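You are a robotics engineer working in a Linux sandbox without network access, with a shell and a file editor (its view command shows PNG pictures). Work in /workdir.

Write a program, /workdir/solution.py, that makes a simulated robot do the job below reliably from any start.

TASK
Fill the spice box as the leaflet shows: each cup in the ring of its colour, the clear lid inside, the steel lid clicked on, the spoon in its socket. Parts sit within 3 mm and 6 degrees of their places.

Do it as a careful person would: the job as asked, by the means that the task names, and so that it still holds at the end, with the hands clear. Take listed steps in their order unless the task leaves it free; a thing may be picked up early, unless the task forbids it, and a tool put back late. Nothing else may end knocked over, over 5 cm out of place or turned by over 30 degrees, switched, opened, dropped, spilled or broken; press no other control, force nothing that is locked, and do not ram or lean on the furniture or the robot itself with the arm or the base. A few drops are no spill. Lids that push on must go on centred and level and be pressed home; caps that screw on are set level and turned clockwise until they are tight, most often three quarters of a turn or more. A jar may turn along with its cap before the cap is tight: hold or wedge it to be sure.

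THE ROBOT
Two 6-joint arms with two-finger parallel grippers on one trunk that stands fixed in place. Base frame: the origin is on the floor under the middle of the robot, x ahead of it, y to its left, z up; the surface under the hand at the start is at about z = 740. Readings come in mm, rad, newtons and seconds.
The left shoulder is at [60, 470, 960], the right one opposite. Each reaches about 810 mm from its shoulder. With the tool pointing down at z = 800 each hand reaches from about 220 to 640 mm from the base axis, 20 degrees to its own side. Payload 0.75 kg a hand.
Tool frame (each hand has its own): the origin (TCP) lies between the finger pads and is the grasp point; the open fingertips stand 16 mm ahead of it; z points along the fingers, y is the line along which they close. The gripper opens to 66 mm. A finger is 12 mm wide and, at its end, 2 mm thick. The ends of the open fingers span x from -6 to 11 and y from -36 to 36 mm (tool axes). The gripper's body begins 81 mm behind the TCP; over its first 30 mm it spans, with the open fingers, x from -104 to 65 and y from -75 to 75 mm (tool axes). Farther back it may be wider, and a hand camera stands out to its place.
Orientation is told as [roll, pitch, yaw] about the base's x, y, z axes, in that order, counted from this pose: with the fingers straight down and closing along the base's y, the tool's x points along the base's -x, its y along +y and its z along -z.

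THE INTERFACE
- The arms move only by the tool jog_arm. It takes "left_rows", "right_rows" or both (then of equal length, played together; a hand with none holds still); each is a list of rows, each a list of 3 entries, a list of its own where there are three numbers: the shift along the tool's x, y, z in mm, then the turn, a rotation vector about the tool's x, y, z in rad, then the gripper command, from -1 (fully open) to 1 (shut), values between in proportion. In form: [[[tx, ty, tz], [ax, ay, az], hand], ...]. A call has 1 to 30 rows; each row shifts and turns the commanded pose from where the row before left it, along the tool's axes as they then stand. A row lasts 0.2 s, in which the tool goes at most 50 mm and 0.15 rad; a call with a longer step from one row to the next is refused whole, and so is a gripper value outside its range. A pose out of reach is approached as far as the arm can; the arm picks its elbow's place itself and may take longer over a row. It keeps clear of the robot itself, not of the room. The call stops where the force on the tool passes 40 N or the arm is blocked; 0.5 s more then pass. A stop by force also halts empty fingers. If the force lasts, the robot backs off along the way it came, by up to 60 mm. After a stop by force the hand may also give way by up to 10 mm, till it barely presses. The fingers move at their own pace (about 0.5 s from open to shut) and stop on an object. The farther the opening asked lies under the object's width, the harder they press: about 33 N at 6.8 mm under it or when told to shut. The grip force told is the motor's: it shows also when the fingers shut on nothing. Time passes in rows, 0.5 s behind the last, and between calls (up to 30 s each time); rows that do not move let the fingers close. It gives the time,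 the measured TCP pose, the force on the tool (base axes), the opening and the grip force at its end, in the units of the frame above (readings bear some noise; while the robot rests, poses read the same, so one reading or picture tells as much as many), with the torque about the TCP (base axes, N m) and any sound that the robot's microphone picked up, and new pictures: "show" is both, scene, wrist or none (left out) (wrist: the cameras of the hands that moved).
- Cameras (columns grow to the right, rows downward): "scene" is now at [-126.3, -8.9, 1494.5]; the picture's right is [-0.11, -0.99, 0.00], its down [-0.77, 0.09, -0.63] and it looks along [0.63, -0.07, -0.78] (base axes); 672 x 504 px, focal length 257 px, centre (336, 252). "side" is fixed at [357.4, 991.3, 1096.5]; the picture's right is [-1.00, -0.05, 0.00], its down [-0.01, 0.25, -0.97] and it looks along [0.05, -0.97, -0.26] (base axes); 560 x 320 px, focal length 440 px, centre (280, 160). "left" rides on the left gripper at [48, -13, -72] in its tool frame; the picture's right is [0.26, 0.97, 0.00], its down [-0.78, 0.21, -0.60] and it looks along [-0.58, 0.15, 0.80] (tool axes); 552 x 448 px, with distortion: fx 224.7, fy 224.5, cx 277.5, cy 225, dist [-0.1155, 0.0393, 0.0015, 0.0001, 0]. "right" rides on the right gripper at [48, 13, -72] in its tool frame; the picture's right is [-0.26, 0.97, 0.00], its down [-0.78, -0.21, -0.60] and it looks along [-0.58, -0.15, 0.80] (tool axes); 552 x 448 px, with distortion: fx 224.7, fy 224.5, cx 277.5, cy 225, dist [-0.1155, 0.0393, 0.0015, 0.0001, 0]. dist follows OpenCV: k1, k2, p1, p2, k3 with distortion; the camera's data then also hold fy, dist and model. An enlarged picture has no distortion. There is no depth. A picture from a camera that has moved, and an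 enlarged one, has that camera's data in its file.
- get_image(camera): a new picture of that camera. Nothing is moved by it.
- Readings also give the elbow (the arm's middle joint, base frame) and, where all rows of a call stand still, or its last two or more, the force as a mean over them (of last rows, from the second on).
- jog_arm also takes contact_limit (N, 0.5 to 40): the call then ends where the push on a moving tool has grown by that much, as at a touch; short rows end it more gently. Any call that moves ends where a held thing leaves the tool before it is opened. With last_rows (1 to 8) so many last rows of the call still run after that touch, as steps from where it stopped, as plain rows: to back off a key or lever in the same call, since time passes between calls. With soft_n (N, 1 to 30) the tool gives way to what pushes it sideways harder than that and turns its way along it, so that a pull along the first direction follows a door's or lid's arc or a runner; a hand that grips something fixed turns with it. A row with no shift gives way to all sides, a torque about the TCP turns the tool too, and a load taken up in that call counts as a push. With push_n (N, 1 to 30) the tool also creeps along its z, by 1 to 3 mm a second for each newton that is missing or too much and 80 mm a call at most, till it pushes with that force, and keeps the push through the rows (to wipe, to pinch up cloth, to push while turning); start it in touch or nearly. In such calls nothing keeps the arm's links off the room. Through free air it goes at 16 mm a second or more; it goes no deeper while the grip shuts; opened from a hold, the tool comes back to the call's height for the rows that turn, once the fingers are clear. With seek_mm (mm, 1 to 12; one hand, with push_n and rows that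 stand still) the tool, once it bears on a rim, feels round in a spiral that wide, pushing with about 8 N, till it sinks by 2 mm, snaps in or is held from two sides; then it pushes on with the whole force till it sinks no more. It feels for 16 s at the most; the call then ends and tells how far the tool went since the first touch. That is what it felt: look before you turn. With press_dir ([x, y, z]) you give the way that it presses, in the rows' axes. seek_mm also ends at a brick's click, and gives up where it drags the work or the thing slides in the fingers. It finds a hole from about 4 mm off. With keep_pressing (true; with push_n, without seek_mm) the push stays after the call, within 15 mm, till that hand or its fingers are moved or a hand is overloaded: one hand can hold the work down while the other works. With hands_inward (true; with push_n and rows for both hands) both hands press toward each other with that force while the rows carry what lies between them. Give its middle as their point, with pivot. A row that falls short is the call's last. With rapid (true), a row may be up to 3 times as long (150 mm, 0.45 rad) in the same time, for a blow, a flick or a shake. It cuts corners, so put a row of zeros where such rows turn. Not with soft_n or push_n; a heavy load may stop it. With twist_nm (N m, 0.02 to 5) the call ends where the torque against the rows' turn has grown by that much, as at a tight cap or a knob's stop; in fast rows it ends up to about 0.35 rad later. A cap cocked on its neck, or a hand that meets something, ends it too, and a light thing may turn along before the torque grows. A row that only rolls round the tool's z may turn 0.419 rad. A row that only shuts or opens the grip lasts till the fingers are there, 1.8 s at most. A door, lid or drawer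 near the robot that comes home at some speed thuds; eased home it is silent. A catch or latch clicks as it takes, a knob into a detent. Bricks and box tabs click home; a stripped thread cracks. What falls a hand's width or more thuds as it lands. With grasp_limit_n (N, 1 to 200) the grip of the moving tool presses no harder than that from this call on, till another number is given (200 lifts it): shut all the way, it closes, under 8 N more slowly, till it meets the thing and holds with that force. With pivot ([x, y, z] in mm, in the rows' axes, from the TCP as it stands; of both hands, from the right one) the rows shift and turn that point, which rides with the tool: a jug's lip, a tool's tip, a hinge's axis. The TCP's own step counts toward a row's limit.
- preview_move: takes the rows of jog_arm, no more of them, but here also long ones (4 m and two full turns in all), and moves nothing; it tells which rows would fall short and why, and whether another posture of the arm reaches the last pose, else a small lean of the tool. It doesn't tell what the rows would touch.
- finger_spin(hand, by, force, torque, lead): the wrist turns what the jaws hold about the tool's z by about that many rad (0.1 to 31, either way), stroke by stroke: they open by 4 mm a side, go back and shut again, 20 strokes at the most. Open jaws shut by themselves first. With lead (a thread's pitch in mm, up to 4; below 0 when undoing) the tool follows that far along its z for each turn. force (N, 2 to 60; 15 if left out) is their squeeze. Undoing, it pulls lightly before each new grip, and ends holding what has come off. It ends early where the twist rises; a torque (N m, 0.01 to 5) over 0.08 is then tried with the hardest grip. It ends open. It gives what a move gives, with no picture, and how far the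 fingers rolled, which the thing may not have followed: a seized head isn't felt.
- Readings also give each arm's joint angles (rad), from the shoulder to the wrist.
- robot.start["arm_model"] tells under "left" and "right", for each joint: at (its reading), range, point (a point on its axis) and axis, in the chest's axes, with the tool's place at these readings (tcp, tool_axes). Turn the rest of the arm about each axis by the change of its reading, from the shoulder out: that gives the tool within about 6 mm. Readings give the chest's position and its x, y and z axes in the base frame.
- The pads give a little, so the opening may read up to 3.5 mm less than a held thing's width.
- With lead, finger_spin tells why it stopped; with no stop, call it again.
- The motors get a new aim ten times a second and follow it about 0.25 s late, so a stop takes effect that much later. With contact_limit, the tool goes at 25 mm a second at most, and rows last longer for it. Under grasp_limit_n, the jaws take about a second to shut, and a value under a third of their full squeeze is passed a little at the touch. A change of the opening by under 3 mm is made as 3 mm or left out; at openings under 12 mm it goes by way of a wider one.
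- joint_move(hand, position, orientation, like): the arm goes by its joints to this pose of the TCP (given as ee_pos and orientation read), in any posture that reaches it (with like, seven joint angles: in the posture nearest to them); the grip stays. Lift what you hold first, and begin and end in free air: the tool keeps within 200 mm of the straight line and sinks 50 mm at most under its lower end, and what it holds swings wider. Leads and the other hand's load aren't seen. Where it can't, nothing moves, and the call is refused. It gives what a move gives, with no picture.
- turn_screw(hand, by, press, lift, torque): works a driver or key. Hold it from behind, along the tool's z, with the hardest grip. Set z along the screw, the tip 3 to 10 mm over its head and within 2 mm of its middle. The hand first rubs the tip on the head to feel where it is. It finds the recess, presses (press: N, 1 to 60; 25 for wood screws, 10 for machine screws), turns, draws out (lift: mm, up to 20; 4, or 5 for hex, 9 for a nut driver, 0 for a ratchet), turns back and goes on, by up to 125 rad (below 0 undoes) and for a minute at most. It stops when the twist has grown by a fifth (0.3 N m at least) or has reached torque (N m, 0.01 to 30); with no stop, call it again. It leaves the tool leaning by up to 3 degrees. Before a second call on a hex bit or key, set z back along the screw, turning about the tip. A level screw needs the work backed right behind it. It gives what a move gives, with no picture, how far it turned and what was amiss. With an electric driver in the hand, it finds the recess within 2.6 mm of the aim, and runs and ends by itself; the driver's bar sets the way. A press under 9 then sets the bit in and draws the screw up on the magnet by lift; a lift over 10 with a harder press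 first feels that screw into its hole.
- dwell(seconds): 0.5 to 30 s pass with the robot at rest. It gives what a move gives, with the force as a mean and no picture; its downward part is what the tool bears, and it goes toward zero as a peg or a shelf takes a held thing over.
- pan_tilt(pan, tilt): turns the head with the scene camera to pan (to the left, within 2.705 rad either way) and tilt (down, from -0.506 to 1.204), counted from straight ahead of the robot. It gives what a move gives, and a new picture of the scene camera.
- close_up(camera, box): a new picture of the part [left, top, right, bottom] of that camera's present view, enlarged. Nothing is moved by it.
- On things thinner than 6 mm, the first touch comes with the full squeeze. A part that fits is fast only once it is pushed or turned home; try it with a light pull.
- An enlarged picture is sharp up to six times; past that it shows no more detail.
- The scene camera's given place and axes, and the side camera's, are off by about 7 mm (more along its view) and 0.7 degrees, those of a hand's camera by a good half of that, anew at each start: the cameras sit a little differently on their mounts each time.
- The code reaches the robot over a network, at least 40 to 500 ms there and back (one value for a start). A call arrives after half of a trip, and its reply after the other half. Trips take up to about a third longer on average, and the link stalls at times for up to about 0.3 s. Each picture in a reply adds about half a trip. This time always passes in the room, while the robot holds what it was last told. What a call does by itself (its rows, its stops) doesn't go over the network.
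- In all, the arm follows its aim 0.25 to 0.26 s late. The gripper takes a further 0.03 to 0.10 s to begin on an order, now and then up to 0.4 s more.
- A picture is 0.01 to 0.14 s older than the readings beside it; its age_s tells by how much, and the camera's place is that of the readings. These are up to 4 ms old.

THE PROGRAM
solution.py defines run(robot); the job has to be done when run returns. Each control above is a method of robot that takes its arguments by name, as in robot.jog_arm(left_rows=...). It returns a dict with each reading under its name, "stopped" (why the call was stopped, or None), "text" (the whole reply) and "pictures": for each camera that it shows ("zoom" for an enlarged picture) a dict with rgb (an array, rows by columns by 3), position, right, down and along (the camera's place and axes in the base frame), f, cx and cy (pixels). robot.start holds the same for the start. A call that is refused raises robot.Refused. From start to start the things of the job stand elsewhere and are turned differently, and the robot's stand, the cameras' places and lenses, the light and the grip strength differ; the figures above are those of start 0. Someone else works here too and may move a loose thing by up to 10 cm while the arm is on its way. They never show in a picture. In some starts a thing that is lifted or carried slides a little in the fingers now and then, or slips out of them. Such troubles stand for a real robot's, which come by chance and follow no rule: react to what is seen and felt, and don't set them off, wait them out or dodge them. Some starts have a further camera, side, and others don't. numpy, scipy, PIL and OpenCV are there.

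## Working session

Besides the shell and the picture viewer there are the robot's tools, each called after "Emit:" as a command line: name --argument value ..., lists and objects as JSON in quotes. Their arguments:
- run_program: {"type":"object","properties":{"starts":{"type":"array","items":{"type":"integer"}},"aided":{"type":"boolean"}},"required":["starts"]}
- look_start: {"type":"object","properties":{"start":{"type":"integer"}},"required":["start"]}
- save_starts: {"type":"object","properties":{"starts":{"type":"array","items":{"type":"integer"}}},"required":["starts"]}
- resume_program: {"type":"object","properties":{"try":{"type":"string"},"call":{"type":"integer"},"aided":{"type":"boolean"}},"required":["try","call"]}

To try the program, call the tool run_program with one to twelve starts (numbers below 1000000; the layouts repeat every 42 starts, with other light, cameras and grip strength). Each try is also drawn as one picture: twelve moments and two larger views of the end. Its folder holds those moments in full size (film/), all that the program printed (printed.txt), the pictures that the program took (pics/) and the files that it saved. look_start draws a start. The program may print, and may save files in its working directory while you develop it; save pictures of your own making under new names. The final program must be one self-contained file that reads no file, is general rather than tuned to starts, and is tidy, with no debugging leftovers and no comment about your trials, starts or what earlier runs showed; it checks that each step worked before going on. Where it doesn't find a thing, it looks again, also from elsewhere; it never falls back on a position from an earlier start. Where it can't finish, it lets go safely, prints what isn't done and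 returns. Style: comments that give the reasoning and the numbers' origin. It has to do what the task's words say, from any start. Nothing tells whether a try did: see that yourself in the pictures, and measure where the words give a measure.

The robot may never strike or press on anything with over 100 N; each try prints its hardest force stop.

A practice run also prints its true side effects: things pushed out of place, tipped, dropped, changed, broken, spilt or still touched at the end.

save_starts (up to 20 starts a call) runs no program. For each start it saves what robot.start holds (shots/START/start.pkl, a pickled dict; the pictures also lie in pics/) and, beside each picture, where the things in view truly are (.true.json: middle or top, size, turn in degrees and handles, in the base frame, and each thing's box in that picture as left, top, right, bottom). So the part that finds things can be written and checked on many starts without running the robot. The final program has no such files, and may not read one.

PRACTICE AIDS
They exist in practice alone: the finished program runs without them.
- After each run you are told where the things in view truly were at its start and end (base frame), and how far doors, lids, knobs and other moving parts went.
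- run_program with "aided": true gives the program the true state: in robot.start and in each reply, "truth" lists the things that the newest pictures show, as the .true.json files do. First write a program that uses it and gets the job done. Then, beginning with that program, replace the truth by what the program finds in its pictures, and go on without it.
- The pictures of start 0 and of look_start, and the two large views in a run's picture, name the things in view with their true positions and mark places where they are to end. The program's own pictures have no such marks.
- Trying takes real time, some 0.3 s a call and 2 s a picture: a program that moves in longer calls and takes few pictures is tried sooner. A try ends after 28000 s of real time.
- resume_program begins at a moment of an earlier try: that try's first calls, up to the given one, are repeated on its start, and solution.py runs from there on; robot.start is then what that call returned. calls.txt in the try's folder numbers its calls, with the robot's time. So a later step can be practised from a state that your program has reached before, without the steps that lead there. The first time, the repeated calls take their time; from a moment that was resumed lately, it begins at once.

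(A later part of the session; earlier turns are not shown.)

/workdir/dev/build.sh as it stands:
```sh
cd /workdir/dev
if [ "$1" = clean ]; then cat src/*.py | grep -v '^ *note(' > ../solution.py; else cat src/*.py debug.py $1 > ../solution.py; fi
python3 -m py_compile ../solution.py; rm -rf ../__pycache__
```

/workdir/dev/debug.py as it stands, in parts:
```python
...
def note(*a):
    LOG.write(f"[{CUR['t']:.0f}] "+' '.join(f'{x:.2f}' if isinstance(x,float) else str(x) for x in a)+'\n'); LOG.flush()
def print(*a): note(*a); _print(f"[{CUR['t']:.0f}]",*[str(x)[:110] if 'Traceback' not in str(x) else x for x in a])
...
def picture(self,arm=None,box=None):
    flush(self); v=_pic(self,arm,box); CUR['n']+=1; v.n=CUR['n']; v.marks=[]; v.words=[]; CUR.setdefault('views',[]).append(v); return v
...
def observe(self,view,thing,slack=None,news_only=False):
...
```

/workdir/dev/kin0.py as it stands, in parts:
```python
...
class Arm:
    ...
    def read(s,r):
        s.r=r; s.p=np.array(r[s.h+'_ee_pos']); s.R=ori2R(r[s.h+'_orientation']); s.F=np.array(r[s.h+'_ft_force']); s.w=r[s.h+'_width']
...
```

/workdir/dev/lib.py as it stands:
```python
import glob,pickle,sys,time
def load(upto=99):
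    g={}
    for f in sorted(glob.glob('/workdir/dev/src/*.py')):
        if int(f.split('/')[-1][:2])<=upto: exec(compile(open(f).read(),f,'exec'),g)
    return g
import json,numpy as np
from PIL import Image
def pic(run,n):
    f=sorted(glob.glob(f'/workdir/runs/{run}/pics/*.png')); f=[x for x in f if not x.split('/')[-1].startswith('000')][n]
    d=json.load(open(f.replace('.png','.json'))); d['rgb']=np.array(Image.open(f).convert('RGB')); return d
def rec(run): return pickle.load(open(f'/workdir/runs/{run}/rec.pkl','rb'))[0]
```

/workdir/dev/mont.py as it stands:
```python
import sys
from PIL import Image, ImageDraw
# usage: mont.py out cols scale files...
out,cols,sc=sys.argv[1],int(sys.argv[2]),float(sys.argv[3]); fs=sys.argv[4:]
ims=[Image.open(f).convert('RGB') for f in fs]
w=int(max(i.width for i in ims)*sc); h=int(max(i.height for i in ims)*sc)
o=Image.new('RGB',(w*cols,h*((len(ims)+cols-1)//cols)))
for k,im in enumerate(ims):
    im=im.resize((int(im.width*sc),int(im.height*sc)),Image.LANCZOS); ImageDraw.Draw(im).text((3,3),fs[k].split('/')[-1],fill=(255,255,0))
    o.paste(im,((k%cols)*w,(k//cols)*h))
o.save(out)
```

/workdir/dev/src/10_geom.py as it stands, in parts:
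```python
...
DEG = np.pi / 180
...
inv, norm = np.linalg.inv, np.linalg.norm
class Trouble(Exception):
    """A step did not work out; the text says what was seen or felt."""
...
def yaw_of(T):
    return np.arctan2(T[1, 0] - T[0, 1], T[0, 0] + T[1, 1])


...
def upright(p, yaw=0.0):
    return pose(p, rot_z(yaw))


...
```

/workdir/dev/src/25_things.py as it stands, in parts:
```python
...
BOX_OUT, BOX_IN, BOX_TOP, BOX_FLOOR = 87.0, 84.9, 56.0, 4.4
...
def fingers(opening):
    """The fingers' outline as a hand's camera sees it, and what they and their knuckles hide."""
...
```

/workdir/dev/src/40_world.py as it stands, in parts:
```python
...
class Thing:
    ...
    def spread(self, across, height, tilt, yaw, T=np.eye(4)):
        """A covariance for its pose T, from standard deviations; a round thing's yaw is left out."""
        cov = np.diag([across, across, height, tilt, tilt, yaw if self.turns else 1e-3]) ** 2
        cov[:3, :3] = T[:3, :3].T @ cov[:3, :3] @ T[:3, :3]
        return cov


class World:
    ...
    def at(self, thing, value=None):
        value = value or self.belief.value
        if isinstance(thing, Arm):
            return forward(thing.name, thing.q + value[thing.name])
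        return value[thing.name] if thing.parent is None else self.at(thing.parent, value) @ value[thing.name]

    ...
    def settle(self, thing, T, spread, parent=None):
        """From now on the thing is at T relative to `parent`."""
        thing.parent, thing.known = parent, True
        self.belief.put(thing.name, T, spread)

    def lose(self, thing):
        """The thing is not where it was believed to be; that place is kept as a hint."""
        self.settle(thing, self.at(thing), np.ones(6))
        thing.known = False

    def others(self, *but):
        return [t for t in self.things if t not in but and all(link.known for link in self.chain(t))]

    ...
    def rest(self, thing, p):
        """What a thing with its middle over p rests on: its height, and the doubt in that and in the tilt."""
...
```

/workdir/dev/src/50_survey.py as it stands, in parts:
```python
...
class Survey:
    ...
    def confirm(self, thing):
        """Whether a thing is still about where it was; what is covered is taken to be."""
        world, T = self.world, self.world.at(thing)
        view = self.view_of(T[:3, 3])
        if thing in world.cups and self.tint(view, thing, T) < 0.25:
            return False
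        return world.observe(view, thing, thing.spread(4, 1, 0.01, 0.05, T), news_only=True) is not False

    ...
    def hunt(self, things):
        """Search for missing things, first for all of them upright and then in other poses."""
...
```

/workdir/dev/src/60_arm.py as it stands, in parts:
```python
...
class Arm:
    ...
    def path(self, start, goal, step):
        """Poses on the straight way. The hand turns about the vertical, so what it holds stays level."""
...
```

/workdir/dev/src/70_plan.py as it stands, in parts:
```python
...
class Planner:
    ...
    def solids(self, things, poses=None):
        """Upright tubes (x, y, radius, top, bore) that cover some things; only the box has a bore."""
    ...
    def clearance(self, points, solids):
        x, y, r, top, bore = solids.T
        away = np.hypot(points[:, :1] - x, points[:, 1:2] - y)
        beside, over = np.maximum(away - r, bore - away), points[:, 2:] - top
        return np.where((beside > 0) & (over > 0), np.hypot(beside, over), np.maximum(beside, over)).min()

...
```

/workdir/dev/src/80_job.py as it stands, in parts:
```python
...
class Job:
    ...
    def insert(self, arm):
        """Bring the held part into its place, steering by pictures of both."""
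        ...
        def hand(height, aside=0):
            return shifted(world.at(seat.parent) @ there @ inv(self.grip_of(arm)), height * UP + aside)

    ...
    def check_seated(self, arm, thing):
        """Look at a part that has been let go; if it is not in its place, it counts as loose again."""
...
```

```bash
cd /workdir/dev; rm -f m.png; R=../runs/013_start0; python3 mont.py m.png 3 0.8 $R/v015.jpg $R/v016.jpg $R/v017.jpg; sed -n 36,44p $R/calls.txt | cut -c1-260; ls $R/film; python3 - <<'E'
from lib import *
np.set_printoptions(precision=1,suppress=True)
for r in rec('013_start0'):
    if r[0]=='read' and 85<r[1]<99: print(round(r[1],1),r[3][:3,3],r[4][:3,3],r[5],r[6])
E
```

```text
36 87.6 s jog_arm
37 88.6 s jog_arm
38 90.2 s jog_arm
39 90.4 s get_image
40 95.0 s jog_arm
41 95.2 s get_image
42 95.8 s get_image
43 96.0 s close_up
44 98.0 s jog_arm
00_0s.png
01_34s.png
02_53s.png
03_65s.png
04_79s.png
05_95s.png
06_124s.png
07_140s.png
08_158s.png
09_179s.png
10_217s.png
11_223s.png
85.6 [ 536.9 -360.1  791.7] [ 538.1 -356.8  794.8] 30.0 [1.1, 0.2, 2.8]
87.6 [ 536.6 -360.7  769.4] [ 538.8 -357.3  773. ] 30.0 [0.3, -1.1, 2.4]
88.6 [ 535.9 -360.7  768.7] [ 538.8 -357.3  773. ] 11.7 [-5.2, -1.7, 3.3]
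90.2 [ 536.5 -360.3  798.7] [ 545.3 -356.1  818.5] 11.7 [3.4, 2.0, -5.1]
95.0 [439.2 -25.9 824.6] [427.9  -6.9 836.1] 12.3 [-8.8, -15.6, 0.0]
98.0 [428.9 -17.7 866.3] [433.5 -10.4 896.6] 12.3 [0.1, 0.1, -4.3]
```

View /workdir/dev/m.png

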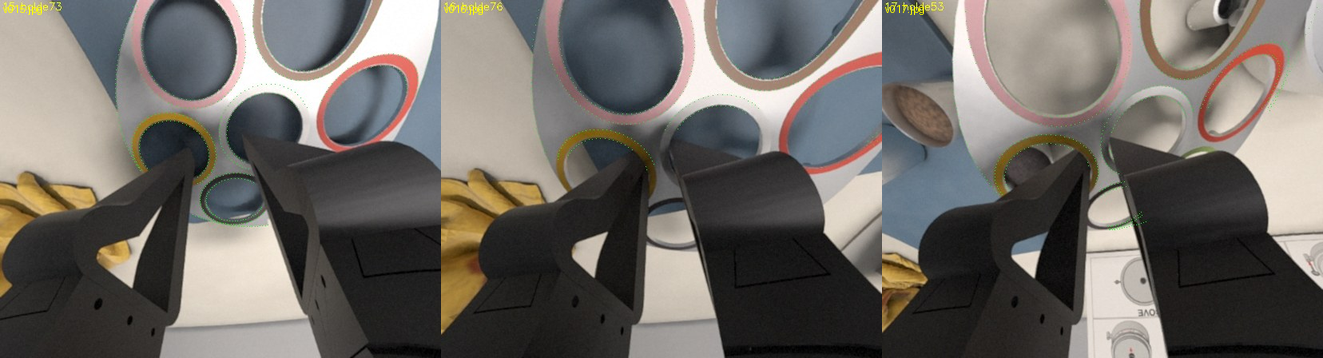

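```bash
cd /workdir; grep -A12 "plan spoon" runs/013_start2/log.txt | cut -c1-170 | head -16; echo; grep -B3 "does not sit" runs/013_start{4,13,16}/log.txt -h | cut -c1-170; echo; grep -h -B3 "not see the box" runs/013_start{2,3}/log.txt | cut -c1-170; grep -h "press\|SOUND" runs/013_start{2,3,16}/log.txt | cut -c1-100; python3 - <<'E'
import sys; sys.path.insert(0,'dev')
from lib import *
for r in rec('012_start16'):
    if r[0]=='read' and 129<r[1]<150 and r[2]=='right': print(round(r[1],1),r[3][2,3].round(),r[5],end='; ')
E
```

```text
[533] plan spoon 2.60 right 0.00
[533] > pick spoon call 347
[539] v120 r spoon  True 0.75/0.87 MOVED 48 [-26.9  -6.3   2.9  13.    4.2  -0.3] T[ 365 -190  791]e[-21 -15   1]y-0t13/0
[542] v121 r spoon  True 0.61/0.70 MOVED 111 [-1.   1.4  0.1 12.4 -4.  -0.7] T[ 365 -190  791]e[-25 -22  -2]y-0t25/0
[546] Trouble: the fingers shut to 0 mm on the spoon.
[546] > recover call 354
[554] survey spoon:[ 340 -195  752]y-0t25T[ 365 -190  791]e[-25 -22  -2]y-0t25/0
[554] plan spoon 5.12 right 0.00
[554] > pick spoon call 360
[562] v125 r spoon  True 0.31/0.73 MOVED 62 [-0.4 -8.1 -2.7 -0.1 -5.  -0.2] T[ 365 -190  791]e[-27 -31  -3]y1t25/0
[563] v126 r spoon  True 0.52/0.62 MOVED 110 [ -1.4 -14.3  -0.8   0.1  -3.3  -0.6] T[ 365 -190  791]e[-30 -45  -4]y2t26/0
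[567] Trouble: the fingers shut to 0 mm on the spoon.
[567] > recover call 367
[576] survey spoon:[ 338 -217  750]y2t26T[ 365 -190  791]e[-30 -45  -4]y2t26/0
[576] plan spoon 5.31 right 0.00
[576] > pick spoon call 373

[258] down [ 1.  -0.3  0.1] [-4.8, -6.4, 4.7]
[261] v52 r fennel  True 0.49/0.62 MOVED 102 [-3.1  8.9 11.2 16.2  7.4  0.4] T[427  93 766]e[0 0 9]t17/0
[261] seated fennel True [-5.9 -7.3 10.6] [-14.7   9.8   0. ]
[261] Trouble: the fennel does not sit in its place.
--
[519] down [ 1.   0.5 -0. ] [1.1, 1.6, 4.9]
[523] v110 r cumin  True 0.48/0.65 MOVED 86 [-0.1 -0.9  9.4 -7.   1.6  0. ] T[329  96 766]e[2 0 8]t7/0
[523] seated cumin True [ 0.5 -0.8  8.7] [-6.7 -2.3  0. ]
[523] Trouble: the cumin does not sit in its place.
--
[195] down [ 0.4 -1.6  0.3] [-1.4, -1.6, 5.4]
[198] v42 r fennel  True 0.58/0.69 MOVED 88 [-2.3  7.4 11.7 12.9 10.   0.3] T[521 -15 766]e[-6  5 10]t16/0
[198] seated fennel True [ 1.  -7.6 11.1] [-14.3  -7.5   0. ]
[198] Trouble: the fennel does not sit in its place.
--
[274] down [0.9 1.5 0.1] [0.6, 0.4, 5.3]
[277] v60 r mustard  True 0.49/0.72 MOVED 84 [-1.5  2.3 11.4  5.8  8.5  0. ] T[515 -71 766]e[-4  3 10]t10/0
[277] seated mustard True [ 2.6 -1.  10.6] [  0.1 -10.2  -0. ]
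[277] Trouble: the mustard does not sit in its place.
--
[406] down [ 0.8 -1.   1.4] [-0.6, 0.2, 6.8]
[409] v86 r mustard  True 0.53/0.68 MOVED 84 [-2.  -0.2 11.4  3.8  7.7 -0. ] T[517 -74 766]e[-4  4 10]t8/0
[409] seated mustard True [ 1.9  0.8 10.5] [-1.3 -8.4  0. ]
[409] Trouble: the mustard does not sit in its place.
--
[236] down [0.2 0.5 0.7] [-4.1, -4.1, 6.7]
[239] v51 r mustard  True 0.52/0.70 MOVED 84 [ 0.5  1.7 11.5  8.5  0.4  0. ] T[496  -7 766]e[ 3 -3 11]t8/0
[239] seated mustard True [-1.6 -0.8 10.7] [-6.1  5.9 -0. ]
[239] Trouble: the mustard does not sit in its place.

[47] v7 r steel lid unseen
[47] v7 r clear lid unseen
[51] v8 r box  False 0.13/0.18  337 [-4.7 -0.9 -3.8 -0.   0.2 -0.1] T[597 -22 768]e[-60  -7   0]y1
[51] Trouble: the right hand does not see the box where it should be.
--
[100] slid [-2.2  0.8 -1.1] [4.1, 8.5, -4.9] [ 0.3  2.   2.1 -0.3  0.   0.1]
[101] slid [-1.8  0.2 -2.8] [-1.9, -0.8, 1.9] [0.1 1.7 1.6 0.1 0.  0. ]
[103] v13 r box  False 0.22/0.12  385 [-11.2  -2.4   2.5   0.   -0.2  -3.2] T[573 -44 768]e[-111   11    0]y10
[103] Trouble: the right hand does not see the box where it should be.
--
[46] v7 r steel lid unseen
[46] v7 r clear lid unseen
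[50] v8 r box  False 0.16/0.19  380 [ 0.4 -0.5  3.5  0.  -0.1 -0. ] T[430 -46 768]e[56 16  0]y0
[50] Trouble: the right hand does not see the box where it should be.
[521] press 8 [-1.4  1.7 -0. ] [-4.1, 4.4, 7.3]
[522] press 14 [-1.9  2.7 -0. ] [4.3, -6.6, 13.6]
[523] press 20 [-2.5  3.2 -0.6] [8.9, -11.0, 17.8]
[524] SOUND heard: snap
[524] press 26 [-4.1  5.2 -4.8] [8.7, -11.1, 18.2]
[416] press 8 [-0.9  0.9  0.7] [4.3, -6.9, 12.9]
[417] press 14 [-1.1  1.3  0.5] [4.0, -4.8, 16.6]
[418] press 20 [-1.8  2.7 -0.2] [-0.6, 1.2, 18.0]
[419] SOUND heard: snap
[419] press 26 [-2.7  4.7 -6. ] [4.7, -6.8, 22.3]
[494] press 8 [-0.2  0.3  1.6] [3.7, -5.1, 13.1]
[495] press 14 [-0.4  0.9  1.6] [2.2, -3.2, 17.5]
[496] press 20 [-1.5  1.9  1.1] [-0.5, -0.1, 18.1]
[497] SOUND heard: snap
[497] press 26 [-1.   1.8 -0.1] [8.6, -9.5, 22.3]
129.7 885.0 26.0; 131.3 856.0 26.0; 133.0 829.0 26.0; 134.0 829.0 4.4; 135.4 858.0 4.4; 137.9 885.0 4.4; 139.7 880.0 4.4; 140.8 878.0 4.4; 141.8 880.0 4.4; 142.8 870.0 4.4; 144.6 864.0 4.4; 145.6 865.0 4.4; 148.1 830.0 4.4; 149.5 830.0 11.2; 
```

```bash
cd /workdir; for s in 2 3 16; do grep -h " box " runs/013_start$s/log.txt | grep -o "^\[[0-9]*\]\|T\[[^]]*\]e" | paste -s -d' ' | sed 's/ T/T/g; s/\]e/]/g' | cut -c1-900; done; sed -n '/^\[5[1-9]\] survey/,/^\[13/p' runs/013_start2/log.txt | cut -c1-160 | head -24;  cd dev; rm -f m.png; python3 mont.py m.png 3 0.8 ../runs/013_start16/v051.jpg ../runs/013_start4/v052.jpg ../runs/013_start4/v110.jpg
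```

```text
[38] [41]T[536 -31 768] [47]T[536 -31 768] [51]T[597 -22 768] [51] [57]T[627 -18 768] [57] [74]T[627 -18 768] [103]T[573 -44 768] [103] [108]T[573 -44 768] [108] [120]T[573 -44 768] [136]T[474 -45 768] [150]T[474 -45 768] [170] [435]T[474 -44 768] [439]T[474 -44 768] [444] [450]T[474 -44 768] [467]T[474 -44 768] [492]T[474 -44 768] [512]
[37] [40]T[490 -32 768] [46] [50]T[430 -46 768] [50] [56]T[398 -53 768] [56] [68]T[398 -53 768] [85] [344]T[398 -53 768] [347]T[398 -53 768] [353] [358]T[398 -53 768] [374]T[398 -53 768] [394]T[398 -53 768] [409] [483]T[398 -53 768]
[38]T[590  18 768] [42]T[590  18 768] [48] [52]T[590  18 768] [69]T[446   5 768] [82]T[446   5 768] [86]T[446   5 768] [91] [95]T[446   5 768] [120] [437]T[446   5 768] [451]T[446   5 768] [471]T[446   5 768] [487] [487]T[446   5 768]
[57] survey box:[626  -3 740]y6T[627 -18 768]e[0 2 0]y1
[57] > slide_box call 21
[74] v12 r box  True 0.74/0.74  369 [ 0.9 -0.   0.1 -0.  -0.1 -0.4] T[627 -18 768]e[1 2 0]y0
[92] slid [ 6.4 -1.9  6.8] [9.1, 9.9, -3.7] [0. 0. 0. 0. 0. 0.]
[93] slid [ 6.9 -2.8  7.7] [9.2, 7.5, -1.8] [0.4 1.7 0.6 0.2 0.2 0. ]
[95] slid [ 8.5 -3.   8.3] [9.3, 7.1, 1.2] [ 0.7  3.3  1.5  0.8  0.1 -0. ]
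[97] slid [-4.2  2.4 -2.8] [5.6, 3.9, 0.0] [ 1.2  5.6  1.9  1.5  0.3 -0. ]
[98] slid [-10.6   2.1  -8.9] [3.7, 8.8, -4.5] [0.9 4.2 2.8 1.1 0.1 0. ]
[100] slid [-2.2  0.8 -1.1] [4.1, 8.5, -4.9] [ 0.3  2.   2.1 -0.3  0.   0.1]
[101] slid [-1.8  0.2 -2.8] [-1.9, -0.8, 1.9] [0.1 1.7 1.6 0.1 0.  0. ]
[103] v13 r box  False 0.22/0.12  385 [-11.2  -2.4   2.5   0.   -0.2  -3.2] T[573 -44 768]e[-111   11    0]y10
[103] Trouble: the right hand does not see the box where it should be.
[103] > recover call 40
[108] v15 s box  False 0.15/0.17  430 [37.4 -2.8  0.9 -0.  -0.1  3.9] T[573 -44 768]e[-111   11    0]y10
[108]   find box  0.51 0.67 [575.1 -28.8 768. ] 0.07
[108] survey box:[575 -29 740]y-5T[573 -44 768]e[1 2 0]y0
[108] > slide_box call 44
[120] v17 r box  True 0.72/0.72  400 [-0.1  0.2 -0.5 -0.2  0.1 -0.1] T[573 -44 768]e[1 3 0]y-0
[126] slid [ 7.1 -3.6  3.4] [11.6, 11.0, -2.1] [0. 0. 0. 0. 0. 0.]
[127] slid [ 8.5 -4.6  6. ] [3.6, -0.7, -0.2] [ 0.4  1.8 -1.8  0.6  0.5  0. ]
[129] slid [ 7.6 -2.3  6.3] [10.7, 6.5, 2.2] [ 0.9  3.  -0.3  0.9  0.4 -0. ]
[131] slid [3.2 0.2 6.8] [8.1, 4.1, 2.4] [1.3 3.9 1.8 1.  0.2 0. ]
```

View /workdir/dev/m.png

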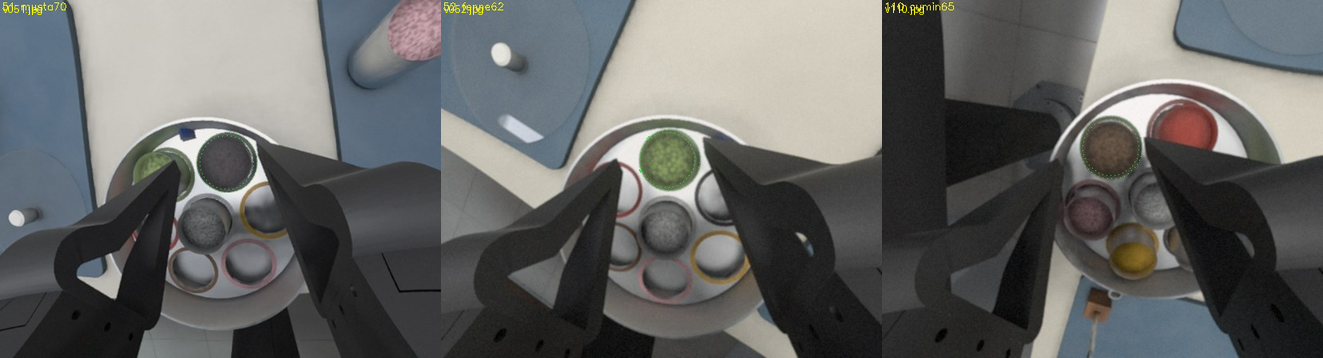

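```bash
cd /workdir; grep -h -B1 "seated \(holder\|clear\)" runs/013_start*/log.txt | grep -v "^--" | cut -c1-130; grep -h "down \[" runs/013_start*/log.txt | awk -F'[][]' '{split($4,a," "); printf "%s ", a[3]}'; echo; grep -h "mouth" runs/013_start*/log.txt | grep -v "\[0. 0. 0.\]" | cut -c1-100; grep -h "MOVED" runs/013_start{2,3,4,16}/log.txt | grep -v "spoon\|fennel\|mustard\|cumin" | cut -c1-140; grep -h "real s" runs/013*/log.txt
```

```text
[125] v24 r holder  True 0.70/0.70  561 [ 0.8  0.7  0.7 -0.1 -0.1 -0.3] T[468 -38 755]e[-5  2 -1]y0
[125] seated holder True [0.4 0.4 0.2] [-0.1 -0.  -0.3]
[130] v24 r holder  True 0.72/0.72  584 [ 0.7  0.7  1.3 -0.  -0.1 -1. ] T[445  19 755]e[ 3 -1 -1]y-0
[130] seated holder True [0.3 0.2 0.2] [-0.1 -0.  -0.9]
[459] v106 l clear lid  True 0.76/0.65  183 [ 0.6 -0.8  0.5  0.1 -0.1 -0. ] T[445  18 798]e[ 2 -2  0]
[459] seated clear lid True [ 0.7 -0.3  0.3] [ 0.1  0.  -0. ]
[183] v29 r holder  True 0.71/0.72  450 [ 0.9  0.5  0.6 -0.  -0.2  0.3] T[477 -31 755]e[-5  6  0]y1
[183] seated holder True [0.4 0.4 0.1] [-0.  -0.1  0.3]
[480] v106 l clear lid  True 0.84/0.61  178 [ 1.8 -0.4  1.1  0.1 -0.2  0. ] T[477 -32 798]e[2 0 1]
[480] seated clear lid True [ 1.2 -0.8  0.6] [ 0.  -0.1  0. ]
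[99] v19 r holder  True 0.68/0.68  624 [ 0.2  1.2  1.6 -0.2 -0.  -0.1] T[398 -39 755]e[-1  1  0]y1
[99] seated holder True [0.1 0.6 0.4] [-0.2  0.  -0.1]
[382] v96 l clear lid  True 0.86/0.67  178 [ 0.5 -1.   0.8  0.2 -0.2 -0. ] T[398 -41 798]e[-2  1  1]
[382] seated clear lid True [-0.1 -0.8  0.4] [ 0.1 -0.2 -0. ]
[181] v34 r holder  True 0.60/0.60  560 [-0.4 -1.1  1.2 -0.2 -0.4  0. ] T[376  65 755]e[ 2 -1  0]y-0
[181] seated holder True [-0.3 -0.8  0.3] [-0.1 -0.3  0.1]
0.8 0.1 0.3 0.2 0.1 1.4 0.9 -0.3 -0.4 0.7 -0.2 -0.2 -0.2 -0. 0.3 0.8 1.4 0.3 0. 0.1 -0.1 -0. -0.2 -0. 0. 1.7 4. 0.7 -0.3 -0.7 -0.2 -0.7 -0.3 -0.8 -0.7 1.1 0.9 4.7 0.5 -0. 0.1 2.9 0.7 -0.4 18.8 18.6 0.1 -0. 0.6 -0. 
[414] mouth [1.8 0.  0. ] [ 0.3 -0.   4.6]
[370] v93 l clear lid HELD True 0.68/0.83 MOVED 123 [-0.2  1.9  0.3 -0.8  0.3  0. ] T[361 187 789]e[-5  2  2]
[483] v123 s box  True 0.81/0.88 MOVED 113 [ 0.9  0.2  0.9  0.1  0.1 -1. ] T[398 -53 768]e[-1  1  0]y-0
[163] v31 r holder HELD True 0.46/0.58 MOVED 334 [ 0.7  0.9  1.1  2.5 -2.6  0.1] T[377  66 817]e[ 0 -1  0]y-0t4/4
[104] v18 r holder  True 0.32/0.80 MOVED 615 [-3.2 -2.2 -1.4 -0.1  0.  -0.1] T[ 638 -370  756]e[-1 -4  1]y-0t5/5
[487] v116 s box  True 0.56/0.65 MOVED 306 [ 0.1 -0.3  1.9 -0.1 -0.7 -1.1] T[446   5 768]e[ 1 -1  0]y-1
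[222] real s 412.17
[446] real s 799.76
[604] real s 1005.88
[615] real s 1037.23
[518] real s 936.89
[530] real s 1111.26
```

```bash
cd /workdir/dev; cat > ed.py <<'E'
class F:
    def __init__(s,n): s.p='/workdir/dev/src/'+n+'.py' if n[0].isdigit() else '/workdir/dev/'+n; s.s=open(s.p).read()
    def rep(s,a,b,n=1):
        assert a in s.s, a
        assert n==0 or s.s.count(a)==n, (s.s.count(a),a)
        s.s=s.s.replace(a,b); open(s.p,'w').write(s.s); return s
    def between(s,a,b,new):
        i=s.s.index(a); j=s.s.index(b,i); s.s=s.s[:i]+new+s.s[j:]; open(s.p,'w').write(s.s); return s
E
python3 - <<'E'
from ed import F
F('40_world').rep('BOARD, [], 0.35, 0, True)','BOARD, [], 0.55, 0, True)')
f=F('70_plan')
f.rep('''# open for it, and how far above the grasp the hand has to be for the fingertips to clear it.
Handling = namedtuple("Handling", "grasps width opening clear")''','''# open for it, how far above the grasp the hand has to be for the fingertips to clear it, and how much
# room it needs below it on the way in case it slides in the fingers.
Handling = namedtuple("Handling", "grasps width opening clear droop")''')
f.rep("40.5, 56, 26)","40.5, 56, 26, 14)")
f.rep("""the tips well under the plate.
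""","""the tips well under the plate.
# Being held off its middle, it can droop by 20 degrees, which is 38 mm at its far edge.
""")
f.rep("12.6, 30, 22)","12.6, 30, 22, 45)").rep("18.9, 40, 22)","18.9, 40, 22, 24)").rep("24.9, 46, 22)","24.9, 46, 22, 24)").rep("4.5, 26, 26)","4.5, 26, 26, 14)")
f.rep("""        solids = self.solids(self.world.others(arm.held))
""","""        solids = self.solids(self.world.others(arm.held))
        room = self.hold[arm.held].droop if arm.held else 14
""")
f.rep("TABLE + BOX_TOP + 10 and self.clearance(swept, solids) > 11:","TABLE + BOX_TOP + room - 3 and self.clearance(swept, solids) > room - 3:")
f.rep("((0, 13), (0, 3), (150, 25))","((0, 30), (0, 20), (0, 12), (0, 3), (150, 25))")
f.rep("+ 10 / depth +","+ 60 / depth +")
f=F('80_job')
f.rep('''# meets what guides it, and the one at which it clears all round it.
Seat = namedtuple("Seat", "parent pose mouth over")''','''# meets what guides it, and the one at which it is level with the highest thing round it.
Seat = namedtuple("Seat", "parent pose mouth rim")''')
f.rep("44, 64)}","44, 52)}").rep("HOLDER_TOP, 64))","HOLDER_TOP, 52))").rep("UP), 9, 26)","UP), 9, 9)",2).rep("31, 62)","31, 50)")
f.rep("""        self.head = self.box_home = None
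""","""        self.head = self.box_home = self.just_seated = None
""")
f.rep("""        untouched = world.spoon""","""        if self.just_seated:
            self.review(survey, self.just_seated)
        untouched = world.spoon""")
f.rep("""    def look(self, arm,""",'''    def review(self, survey, thing):
        """A part that was felt to go home counts as seated unless the head finds it somewhere else."""
        world, parent, self.just_seated = self.world, thing.parent, None
        there, place = world.belief.value[thing.name], world.at(thing)
        if parent.known and not (survey.confirm(thing) and norm((world.at(thing) - place)[:3, 3]) < 5):
            world.lose(thing)
            survey.hunt([thing])
            note("review", thing.name, thing.known, (world.at(thing) - place)[:3, 3])
            if not thing.known or norm((world.at(thing) - place)[:3, 3]) < 8:
                world.settle(thing, there, thing.spread(0.7, 0.5, 0.005, 0.02), parent)

    def look(self, arm,''')
f.rep("""        _, doubt, tilt = world.rest(thing, world.at(thing)[:3, 3])
        slack = thing.spread(6, doubt, max(tilt, 0.005), 0.08, world.at(thing))
        self.look(arm, thing, slack)
""","""        if thing.parent:
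            slack = thing.spread(1.5, 0.5, 0.02, 0.15)
            world.observe(world.picture(arm), thing.parent, thing.parent.spread(6, 0.5, 0.005, 0.08))
        else:
            _, doubt, tilt = world.rest(thing, world.at(thing)[:3, 3])
            slack = thing.spread(6, doubt, max(tilt, 0.005), 0.08, world.at(thing))
        self.look(arm, thing, slack)
""")
f.rep("""        seat = self.seats[thing]
        there = inv(world.at(seat.parent))""","""        seat = self.seats[thing]
        over = seat.rim + self.plan.hold[thing].droop
        there = inv(world.at(seat.parent))""")
f.rep("hand(seat.over)","hand(over)").rep("hand(seat.over - 3)","hand(over - 5)")
f.between('    def check_seated(','    # Moving the box.','''    def check_seated(self, arm, thing):
        """Look at a part that has been let go; if it is seen to sit wrong, it counts as loose again."""
        world, seat = self.world, self.seats[thing]
        if thing is world.steel_lid:      # it has snapped on, and must not be pulled at any more
            return
        self.just_seated = thing
        # Straight from above, the rim of a cup cannot be told from its spice; that is left to the head.
        if thing not in world.cups and world.observe(world.picture(arm), thing, thing.spread(3, 4, 0.05, 0.1)):
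            there = world.belief.value[thing.name]
            off = between(seat.pose @ upright((0, 0, 0), 0 if thing.turns else yaw_of(there)), there)
            note("seated", thing.name, off[:3], off[3:] / DEG)
            if norm(off[:3]) > 3 or norm(off[3:]) > 5 * DEG:
                world.settle(thing, world.at(thing), thing.spread(1, 1, 0.01, 0.02))
                self.just_seated = None
                raise Trouble(f"the {thing.name} does not sit in its place")

''')
E
sh build.sh
```

```text
(no output)
```

Emit:
run_program --starts '[0,4,13,16]' --aided true

```text
start 0: the program ran to its end; ended at 556 s after 342 calls; force stops 0; side effects: dabba spoon is still touched; dabba spoon does not stay where it was left; picture: runs/014_start0/film.png
truly, at the start (base frame, mm): spice box middle [490.0, 18.0, 768.0], turned -90.0 degrees; cup holder middle [533.0, -332.0, 759.0], turned -87.0 degrees; salt cup middle [401.0, -227.0, 770.0], turned -87.0 degrees; turmeric cup middle [309.0, -391.0, 770.0], turned -176.0 degrees; mustard seed cup middle [480.0, -190.0, 770.0], turned 95.0 degrees; fennel cup middle [394.0, -304.0, 770.0], turned -87.0 degrees; chilli powder cup middle [562.0, -145.0, 770.0], turned -87.0 degrees; cumin cup middle [390.0, -135.0, 770.0], turned -38.0 degrees; rock salt cup middle [300.0, -35.0, 761.0], turned -112.0 degrees; clear inner lid middle [373.0, 235.0, 759.0], turned -83.0 degrees; spice spoon middle [312.0, -151.0, 791.0], turned -87.0 degrees; spice box lid middle [505.0, 378.0, 774.0], turned -83.0 degrees; spice board middle [453.0, -270.0, 755.0], turned -87.0 degrees; lid board middle [442.0, 310.0, 744.0], turned -83.0 degrees
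truly, at the end (base frame, mm): spice box middle [430.0, 3.0, 768.0], turned -92.0 degrees; cup holder middle [431.0, 16.0, 755.0], turned -92.0 degrees; salt cup middle [431.0, 16.0, 766.0], turned -90.0 degrees; turmeric cup middle [428.0, -40.0, 766.0], turned -58.0 degrees; mustard seed cup middle [479.0, -13.0, 766.0], turned 21.0 degrees; fennel cup middle [481.0, 43.0, 766.0], turned -30.0 degrees; chilli powder cup middle [434.0, 73.0, 766.0], turned -76.0 degrees; cumin cup middle [383.0, 45.0, 766.0], turned -160.0 degrees; rock salt cup middle [382.0, -11.0, 766.0], turned -131.0 degrees; clear inner lid middle [431.0, 15.0, 798.0], turned -100.0 degrees; spice spoon middle [429.0, -91.0, 857.0], turned -94.0 degrees; spice box lid middle [431.0, 16.0, 813.0], turned -118.0 degrees; spice board middle [453.0, -270.0, 755.0], turned -87.0 degrees; lid board middle [442.0, 310.0, 744.0], turned -83.0 degrees; spice box leaflet middle [773.0, 67.0, 873.0], turned -99.0 degrees; blue napkin middle [642.0, 618.0, 765.0], its own corners [[600.0, 626.0, 741.0], [638.0, 728.0, 741.0], [592.0, 637.0, 789.0], [707.0, 494.0, 743.0]], 21% lying open
[90] Trouble: stopped in row 6 (right hand): the held thing left the tool.
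[119] Trouble: as the holder sits in the fingers, it cannot be put down there.
[520] Trouble: the right hand does not see the spoon where it should be.
[533] Trouble: the right hand does not see the spoon where it should be.
[544] Trouble: the right hand does not see the spoon where it should be.
[556] Trouble: the right hand does not see the spoon where it should be.
[556] END hold1y0 salt1 fenn1 must1 chil2 turm1 rock1 cumi1 clea1 stee1 spoo66y-2t3

start 4: the program ran to its end; ended at 825 s after 509 calls; force stops 0; side effects: dabba spoon is still touched; picture: runs/014_start4/film.png
truly, at the start (base frame, mm): spice box middle [540.0, 68.0, 768.0], turned -90.0 degrees; cup holder middle [603.0, -321.0, 756.0], turned -93.0 degrees; salt cup middle [437.0, -182.0, 770.0], turned -126.0 degrees; turmeric cup middle [378.0, -278.0, 770.0], turned -30.0 degrees; mustard seed cup middle [570.0, -101.0, 770.0], turned 106.0 degrees; fennel cup middle [440.0, -247.0, 770.0], turned -90.0 degrees; chilli powder cup middle [649.0, -103.0, 770.0], turned 37.0 degrees; cumin cup middle [417.0, -96.0, 770.0], turned -142.0 degrees; rock salt cup middle [370.0, -6.0, 761.0], turned -156.0 degrees; clear inner lid middle [432.0, 285.0, 759.0], turned -86.0 degrees; spice spoon middle [365.0, -90.0, 791.0], turned -90.0 degrees; spice box lid middle [572.0, 420.0, 774.0], turned -86.0 degrees; lid board middle [506.0, 356.0, 744.0], turned -86.0 degrees; spice board middle [500.0, -215.0, 755.0], turned -90.0 degrees
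truly, at the end (base frame, mm): spice box middle [384.0, 56.0, 768.0], turned -87.0 degrees; cup holder middle [385.0, 70.0, 755.0], turned -89.0 degrees; salt cup middle [385.0, 70.0, 766.0], turned -138.0 degrees; turmeric cup middle [386.0, 13.0, 766.0], turned 30.0 degrees; mustard seed cup middle [435.0, 43.0, 766.0], turned 79.0 degrees; fennel cup middle [434.0, 100.0, 766.0], turned 152.0 degrees; chilli powder cup middle [383.0, 126.0, 766.0], turned 69.0 degrees; cumin cup middle [336.0, 97.0, 766.0], turned -83.0 degrees; rock salt cup middle [337.0, 41.0, 766.0], turned -51.0 degrees; clear inner lid middle [384.0, 69.0, 798.0], turned -113.0 degrees; spice spoon middle [329.0, -521.0, 940.0], turned 169.0 degrees; spice box lid middle [384.0, 69.0, 813.0], turned -132.0 degrees; lid board middle [506.0, 356.0, 744.0], turned -86.0 degrees; yellow t-shirt middle [683.0, -541.0, 772.0], its own corners (two of the hem, then the upper outer ends) [[604.0, -545.0, 741.0], [676.0, -537.0, 741.0], [732.0, -639.0, 741.0], [628.0, -464.0, 741.0]], the middle of its top edge [767.0, -564.0, 745.0], 21% lying open; spice board middle [500.0, -215.0, 755.0], turned -90.0 degrees
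[642] Trouble: the spoon does not go down into its place.
[760] Trouble: the spoon does not sit in its place.
[794] Trouble: the spoon does not sit in its place.
[814] Trouble: as the spoon sits in the fingers, it cannot be put down there.
[821] Trouble: as the spoon sits in the fingers, it cannot be put down there.
[821] Trouble: as the spoon sits in the fingers, it cannot be put down there.
[821] END hold2y-2 salt2 fenn4 must2 chil3 turm0 rock3 cumi4 clea1 stee1 spoo510y-104t6

start 13: the program ran to its end; ended at 547 s after 337 calls; force stops 0; side effects: none; picture: runs/014_start13/film.png
truly, at the start (base frame, mm): spice box middle [498.0, -78.0, 768.0], turned -96.0 degrees; cup holder middle [516.0, -433.0, 759.0], turned -90.0 degrees; salt cup middle [388.0, -323.0, 770.0], turned -90.0 degrees; turmeric cup middle [309.0, -406.0, 770.0], turned -89.0 degrees; mustard seed cup middle [465.0, -307.0, 770.0], turned 16.0 degrees; fennel cup middle [379.0, -400.0, 770.0], turned -90.0 degrees; chilli powder cup middle [553.0, -232.0, 770.0], turned 0.0 degrees; cumin cup middle [289.0, -160.0, 761.0], turned -58.0 degrees; rock salt cup middle [288.0, -332.0, 770.0], turned -39.0 degrees; clear inner lid middle [378.0, 157.0, 759.0], turned -94.0 degrees; spice spoon middle [303.0, -243.0, 791.0], turned -90.0 degrees; spice box lid middle [534.0, 272.0, 774.0], turned -94.0 degrees; lid board middle [460.0, 217.0, 744.0], turned -94.0 degrees; spice board middle [439.0, -368.0, 755.0], turned -90.0 degrees
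truly, at the end (base frame, mm): spice box middle [467.0, -51.0, 768.0], turned -95.0 degrees; cup holder middle [469.0, -37.0, 755.0], turned -97.0 degrees; salt cup middle [470.0, -37.0, 766.0], turned -80.0 degrees; turmeric cup middle [463.0, -94.0, 766.0], turned -80.0 degrees; mustard seed cup middle [515.0, -71.0, 766.0], turned 165.0 degrees; fennel cup middle [521.0, -16.0, 766.0], turned -18.0 degrees; chilli powder cup middle [477.0, 19.0, 766.0], turned 55.0 degrees; cumin cup middle [425.0, -3.0, 766.0], turned 178.0 degrees; rock salt cup middle [418.0, -60.0, 766.0], turned -105.0 degrees; clear inner lid middle [469.0, -39.0, 798.0], turned -144.0 degrees; spice spoon middle [295.0, -255.0, 791.0], turned -142.0 degrees; spice box lid middle [468.0, -38.0, 813.0], turned -144.0 degrees; spice board middle [437.0, -373.0, 755.0], turned -88.0 degrees; blue napkin middle [642.0, 518.0, 765.0], its own corners [[600.0, 526.0, 741.0], [638.0, 628.0, 741.0], [592.0, 537.0, 789.0], [707.0, 394.0, 743.0]], 21% lying open; lid board middle [460.0, 217.0, 744.0], turned -94.0 degrees
[458] Trouble: the fingers shut to 0 mm on the spoon.
[473] Trouble: the right hand does not see the spoon where it should be.
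[486] Trouble: the right hand does not see the spoon where it should be.
[505] Trouble: the fingers shut to 0 mm on the spoon.
[520] Trouble: the right hand does not see the spoon where it should be.
[546] Trouble: the right hand does not see the spoon where it should be.
[546] END hold1y-2 salt2 fenn3 must1 chil4 turm0 rock2 cumi4 clea1 stee0 spoo198y-47t7

start 16: the program ran to its end; ended at 625 s after 387 calls; force stops 0; side effects: none; picture: runs/014_start16/film.png
truly, at the start (base frame, mm): spice box middle [590.0, 18.0, 768.0], turned -90.0 degrees; cup holder middle [638.0, -370.0, 756.0], turned 86.0 degrees; salt cup middle [495.0, -219.0, 770.0], turned -90.0 degrees; turmeric cup middle [411.0, -402.0, 770.0], turned 74.0 degrees; mustard seed cup middle [416.0, -216.0, 770.0], turned -177.0 degrees; fennel cup middle [485.0, -296.0, 770.0], turned -90.0 degrees; chilli powder cup middle [659.0, -143.0, 770.0], turned -90.0 degrees; cumin cup middle [592.0, -204.0, 770.0], turned -180.0 degrees; rock salt cup middle [560.0, -143.0, 770.0], turned -162.0 degrees; clear inner lid middle [472.0, 251.0, 759.0], turned -96.0 degrees; spice spoon middle [409.0, -140.0, 791.0], turned -90.0 degrees; spice box lid middle [633.0, 360.0, 774.0], turned -96.0 degrees; spice board middle [545.0, -264.0, 755.0], turned -90.0 degrees; lid board middle [557.0, 308.0, 744.0], turned -96.0 degrees
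truly, at the end (base frame, mm): spice box middle [440.0, -6.0, 768.0], turned -90.0 degrees; cup holder middle [439.0, 7.0, 755.0], turned -90.0 degrees; salt cup middle [439.0, 8.0, 766.0], turned -90.0 degrees; turmeric cup middle [439.0, -49.0, 766.0], turned 149.0 degrees; mustard seed cup middle [488.0, -21.0, 766.0], turned 47.0 degrees; fennel cup middle [489.0, 35.0, 766.0], turned -105.0 degrees; chilli powder cup middle [441.0, 63.0, 766.0], turned -59.0 degrees; cumin cup middle [391.0, 34.0, 766.0], turned -105.0 degrees; rock salt cup middle [391.0, -22.0, 766.0], turned 152.0 degrees; clear inner lid middle [440.0, 7.0, 798.0], turned -112.0 degrees; spice spoon middle [440.0, -98.0, 792.0], turned -91.0 degrees; spice box lid middle [440.0, 7.0, 813.0], turned -125.0 degrees; lid board middle [557.0, 308.0, 744.0], turned -96.0 degrees; spice board middle [545.0, -264.0, 755.0], turned -90.0 degrees
[520] Trouble: the spoon does not sit in its place.
[548] Trouble: the spoon does not sit in its place.
[566] Trouble: the right hand does not see the spoon where it should be.
[594] Trouble: the spoon does not sit in its place.
[614] Trouble: the fingers shut to 0 mm on the spoon.
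[623] Trouble: the spoon is nowhere to be seen.
[623] END hold1y0 salt1 fenn1 must1 chil1 turm1 rock1 cumi1 clea0 stee0 spoo1y-1
```

```bash
cd /workdir; for s in 16 13; do echo == $s; sed -n '/plan spoon/,$p' runs/014_start$s/log.txt | grep -v "survey\|recover" | cut -c1-135 | head -19; done; echo == 0;  sed -n '/plan spoon/,$p' runs/014_start0/log.txt | cut -c1-135 | head -12; echo == 4;  sed -n '/plan spoon/,$p' runs/014_start4/log.txt | cut -c1-135 | head -24
```

```text
== 16
[492] plan spoon 2.96 right 0.00
[492] > pick spoon call 291
[498] v109 r spoon block  True 0.59/0.61  65 [ 1.2  1.5 -0.4  0.1 -0.3 -0.7] 
[498] v110 r spoon  True 0.69/0.68  46 [ 0.4 -0.5 -0.   3.9 -2.1 -3.8] T[ 409 -140  791]e[-1 -5 -1]y-4t3/0
[500] v111 r spoon  True 0.80/0.81  68 [-0.7  0.8  0.6 -2.6  1.3  3. ] T[ 409 -140  791]e[-1 -3 -1]y-2
[506] v112 r spoon HELD True 0.85/0.75  83 [ 1.  -0.1 -1.2 -1.3  0.   0.8] T[ 410 -139  821]e[-1 -3 -1]y-0
[506] > insert right call 302
[509] v113 r spoon HELD True 0.89/0.76  79 [-0.  -0.   0.2 -0.   0.  -0.3] T[436 -97 855]e[ 0 -3 -1]y-1
[509] v114 r box  True 0.71/0.72  87 [-1.  -0.5  0.4 -0.   0.2 -0.3] T[439  -3 768]e[ 0 -3  0]y-1
[515] mouth [0. 0. 0.] [0.1 0.7 3.6]
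[517] down [ 0.7  0.9 -1.6] [2.1, 0.8, 3.0]
[520] v115 r spoon  True 0.57/0.75 MOVED 58 [ 6.7 -1.5  2.   6.5 -6.1 -1.6] T[439 -98 792]e[ 2 -7  1]y-2t8/4
[520] seated spoon [ 6.5 -1.   1.8] [ 5.9 -5.1 -1.5]
[520] Trouble: the spoon does not sit in its place.
[525] plan spoon 3.40 right 0.00
[525] > pick spoon call 318
[532] v119 r spoon  True 0.73/0.36  54 [-4.7  0.8  0.6 -1.7  3.1  0.3] T[439 -98 792]e[ 0 -6  1]y-2t7/4
[534] v120 r spoon  True 0.65/0.65  67 [-0.9 -0.6  1.6  0.8  1.6 -2.8] T[439 -98 792]e[ 0 -6  1]y-4t7/4
[539] v121 r spoon HELD True 0.76/0.79  82 [-0.1  1.3 -0.2 -1.5  0.8 -1.6] T[436 -99 813]e[ 2 -5  2]y-2t4/4
== 13
[446] plan spoon 2.37 right 0.00
[446] > pick spoon call 276
[453] v104 r spoon block  True 0.54/0.56  66 [ 1.   1.   0.3  0.1 -0.1  0.6] 
[453] v105 r spoon  True 0.57/0.77 MOVED 46 [ 5.5  4.4  0.  -4.3 -4.8 -0.6] T[ 303 -243  791]e[ 0  6 -1]y-0t5/0
[455] v106 r spoon  True 0.52/0.64 MOVED 67 [ 7.2  6.2  0.3 -3.5 -5.6 -2.7] T[ 303 -243  791]e[ 3 13 -1]y-3t10/0
[458] Trouble: the fingers shut to 0 mm on the spoon.
[466] plan spoon 2.64 right 0.00
[466] > pick spoon call 290
[473] v110 r spoon block  True 0.56/0.56  67 [ 0.5 -1.1  0.1  0.   0.   0.4] 
[473] v111 r spoon  False 0.18/0.31  46 [-0.5 -0.8 -0.3  0.6 -2.2 -0.1] T[ 300 -246  791]e[ 6 16 -1]y14t10/7
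[473] Trouble: the right hand does not see the spoon where it should be.
[479] plan spoon 2.65 right 0.00
[479] > pick spoon call 297
[486] v115 r spoon block  True 0.53/0.54  67 [ 0.3 -0.2 -1.6  0.1  0.  -0.1] 
[486] v116 r spoon  False 0.29/0.36  46 [-0.2 -1.4  0.  -0.4 -0.6 -0.3] T[ 300 -246  791]e[ 6 16 -1]y14t10/7
[486] Trouble: the right hand does not see the spoon where it should be.
[492] plan spoon 2.65 right 0.00
[492] > pick spoon call 304
[499] v120 r spoon block  True 0.52/0.53  67 [ 0.4 -0.  -1.2  0.1  0.   0.1] 
== 0
[505] plan spoon 2.64 right 0.00
[505] > pick spoon call 311
[512] v119 r spoon block  True 0.60/0.65  65 [-0.9  1.4 -0.2  0.1  0.   0. ] 
[512] v120 r spoon  True 0.77/0.80  46 [ 3.   1.2 -0.1 -3.9 -2.9 -3.3] T[ 312 -151  791]e[ 1 -1  0]y-4t3/0
[514] v121 r spoon  True 0.60/0.65  68 [ 0.5 -0.5 -0.4  0.6 -1.1  4. ] T[ 312 -151  791]e[ 0 -2 -1]y-1t3/0
[520] v122 r spoon unseen
[520] Trouble: the right hand does not see the spoon where it should be.
[520] > recover call 322
[526] survey spoon:[ 328 -512  898]y-101T[ 330 -509  940]e[-2 -4 -1]y-0t2/3
[526] > insert right call 327
[533] v126 r spoon unseen
[533] Trouble: the right hand does not see the spoon where it should be.
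== 4
[520] plan spoon 2.98 right 10.00
[520] > pick spoon call 303
[527] v111 r spoon block  True 0.48/0.61 MOVED 58 [-0.9  3.2 -6.6 -0.1  0.  -0.1] 
[527] v112 r spoon  True 0.62/0.63  48 [ 1.2  0.1 -0.1  0.6 -2.2 -3.4] T[365 -90 791]e[ 1  0 -1]y-4
[529] v113 r spoon  True 0.75/0.76  84 [-0.1  1.4 -0.8  0.3  0.8  2.8] T[365 -90 791]e[ 1  1 -1]y-1
[534] v114 r spoon HELD True 0.79/0.87 MOVED 86 [ 0.7  1.   8.6  2.9 -0.8  0. ] T[365 -89 819]e[ 1  1 10]y-1t4/1
[534] > insert right call 313
[537] v115 r spoon HELD True 0.78/0.33  83 [-0.4 -2.5  4.9 -1.4  0.2 -1.4] T[384 -40 844]e[ 1  1 13]y-1t1/5
[537] v116 r box  True 0.64/0.64  88 [ 0.2  0.   2.3  0.  -0.1 -0.1] T[383  56 768]e[1 0 0]y0
[542] mouth [0. 0. 0.] [-0.5  0.6  4.1]
[545] down [ 2.1  3.3 11.3] [-2.4, -3.0, 17.0]
[546] v117 r spoon HELD True 0.83/0.67  73 [ 0.7  0.1 -0.3 -0.4 -0.6 -0.2] T[385 -36 845]e[ 1 -1 10]y-2
[546] v118 r box  True 0.67/0.67  88 [-0.3 -0.5  0.8 -0.1  0.  -0.1] T[383  56 768]e[ 1 -1  0]y0
[550] mouth [0. 0. 0.] [ 0.  -0.6  4.7]
[553] down [2.3 3.4 9.9] [-0.7, -0.9, 16.3]
[554] mouth [1.8 0.  0. ] [-0.4  0.7  3.1]
[557] down [3.  3.4 9.3] [0.0, -0.3, 15.0]
[558] mouth [0.9 1.6 0. ] [ 0.1 -0.7  4.3]
[561] down [2.4 3.8 8.7] [-1.3, -1.2, 15.0]
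[563] mouth [-0.9  1.6  0. ] [ 0.7 -0.2  3.5]
[566] down [1.9 3.4 8.6] [0.3, 0.1, 14.3]
[567] mouth [-1.8  0.   0. ] [0.6 0.1 3.5]
[569] down [1.  2.5 8.4] [1.5, 0.3, 11.8]
[570] mouth [-0.9 -1.6  0. ] [-0.6 -0.2  4.4]
```

```bash
cd /workdir/dev; rm -f m.png; python3 mont.py m.png 3 0.8 ../runs/014_start13/v10{5,6}.jpg ../runs/014_start16/v11{1,2}.jpg ../runs/014_start0/v122.jpg ../runs/014_start4/v115.jpg
```

```text
(no output)
```

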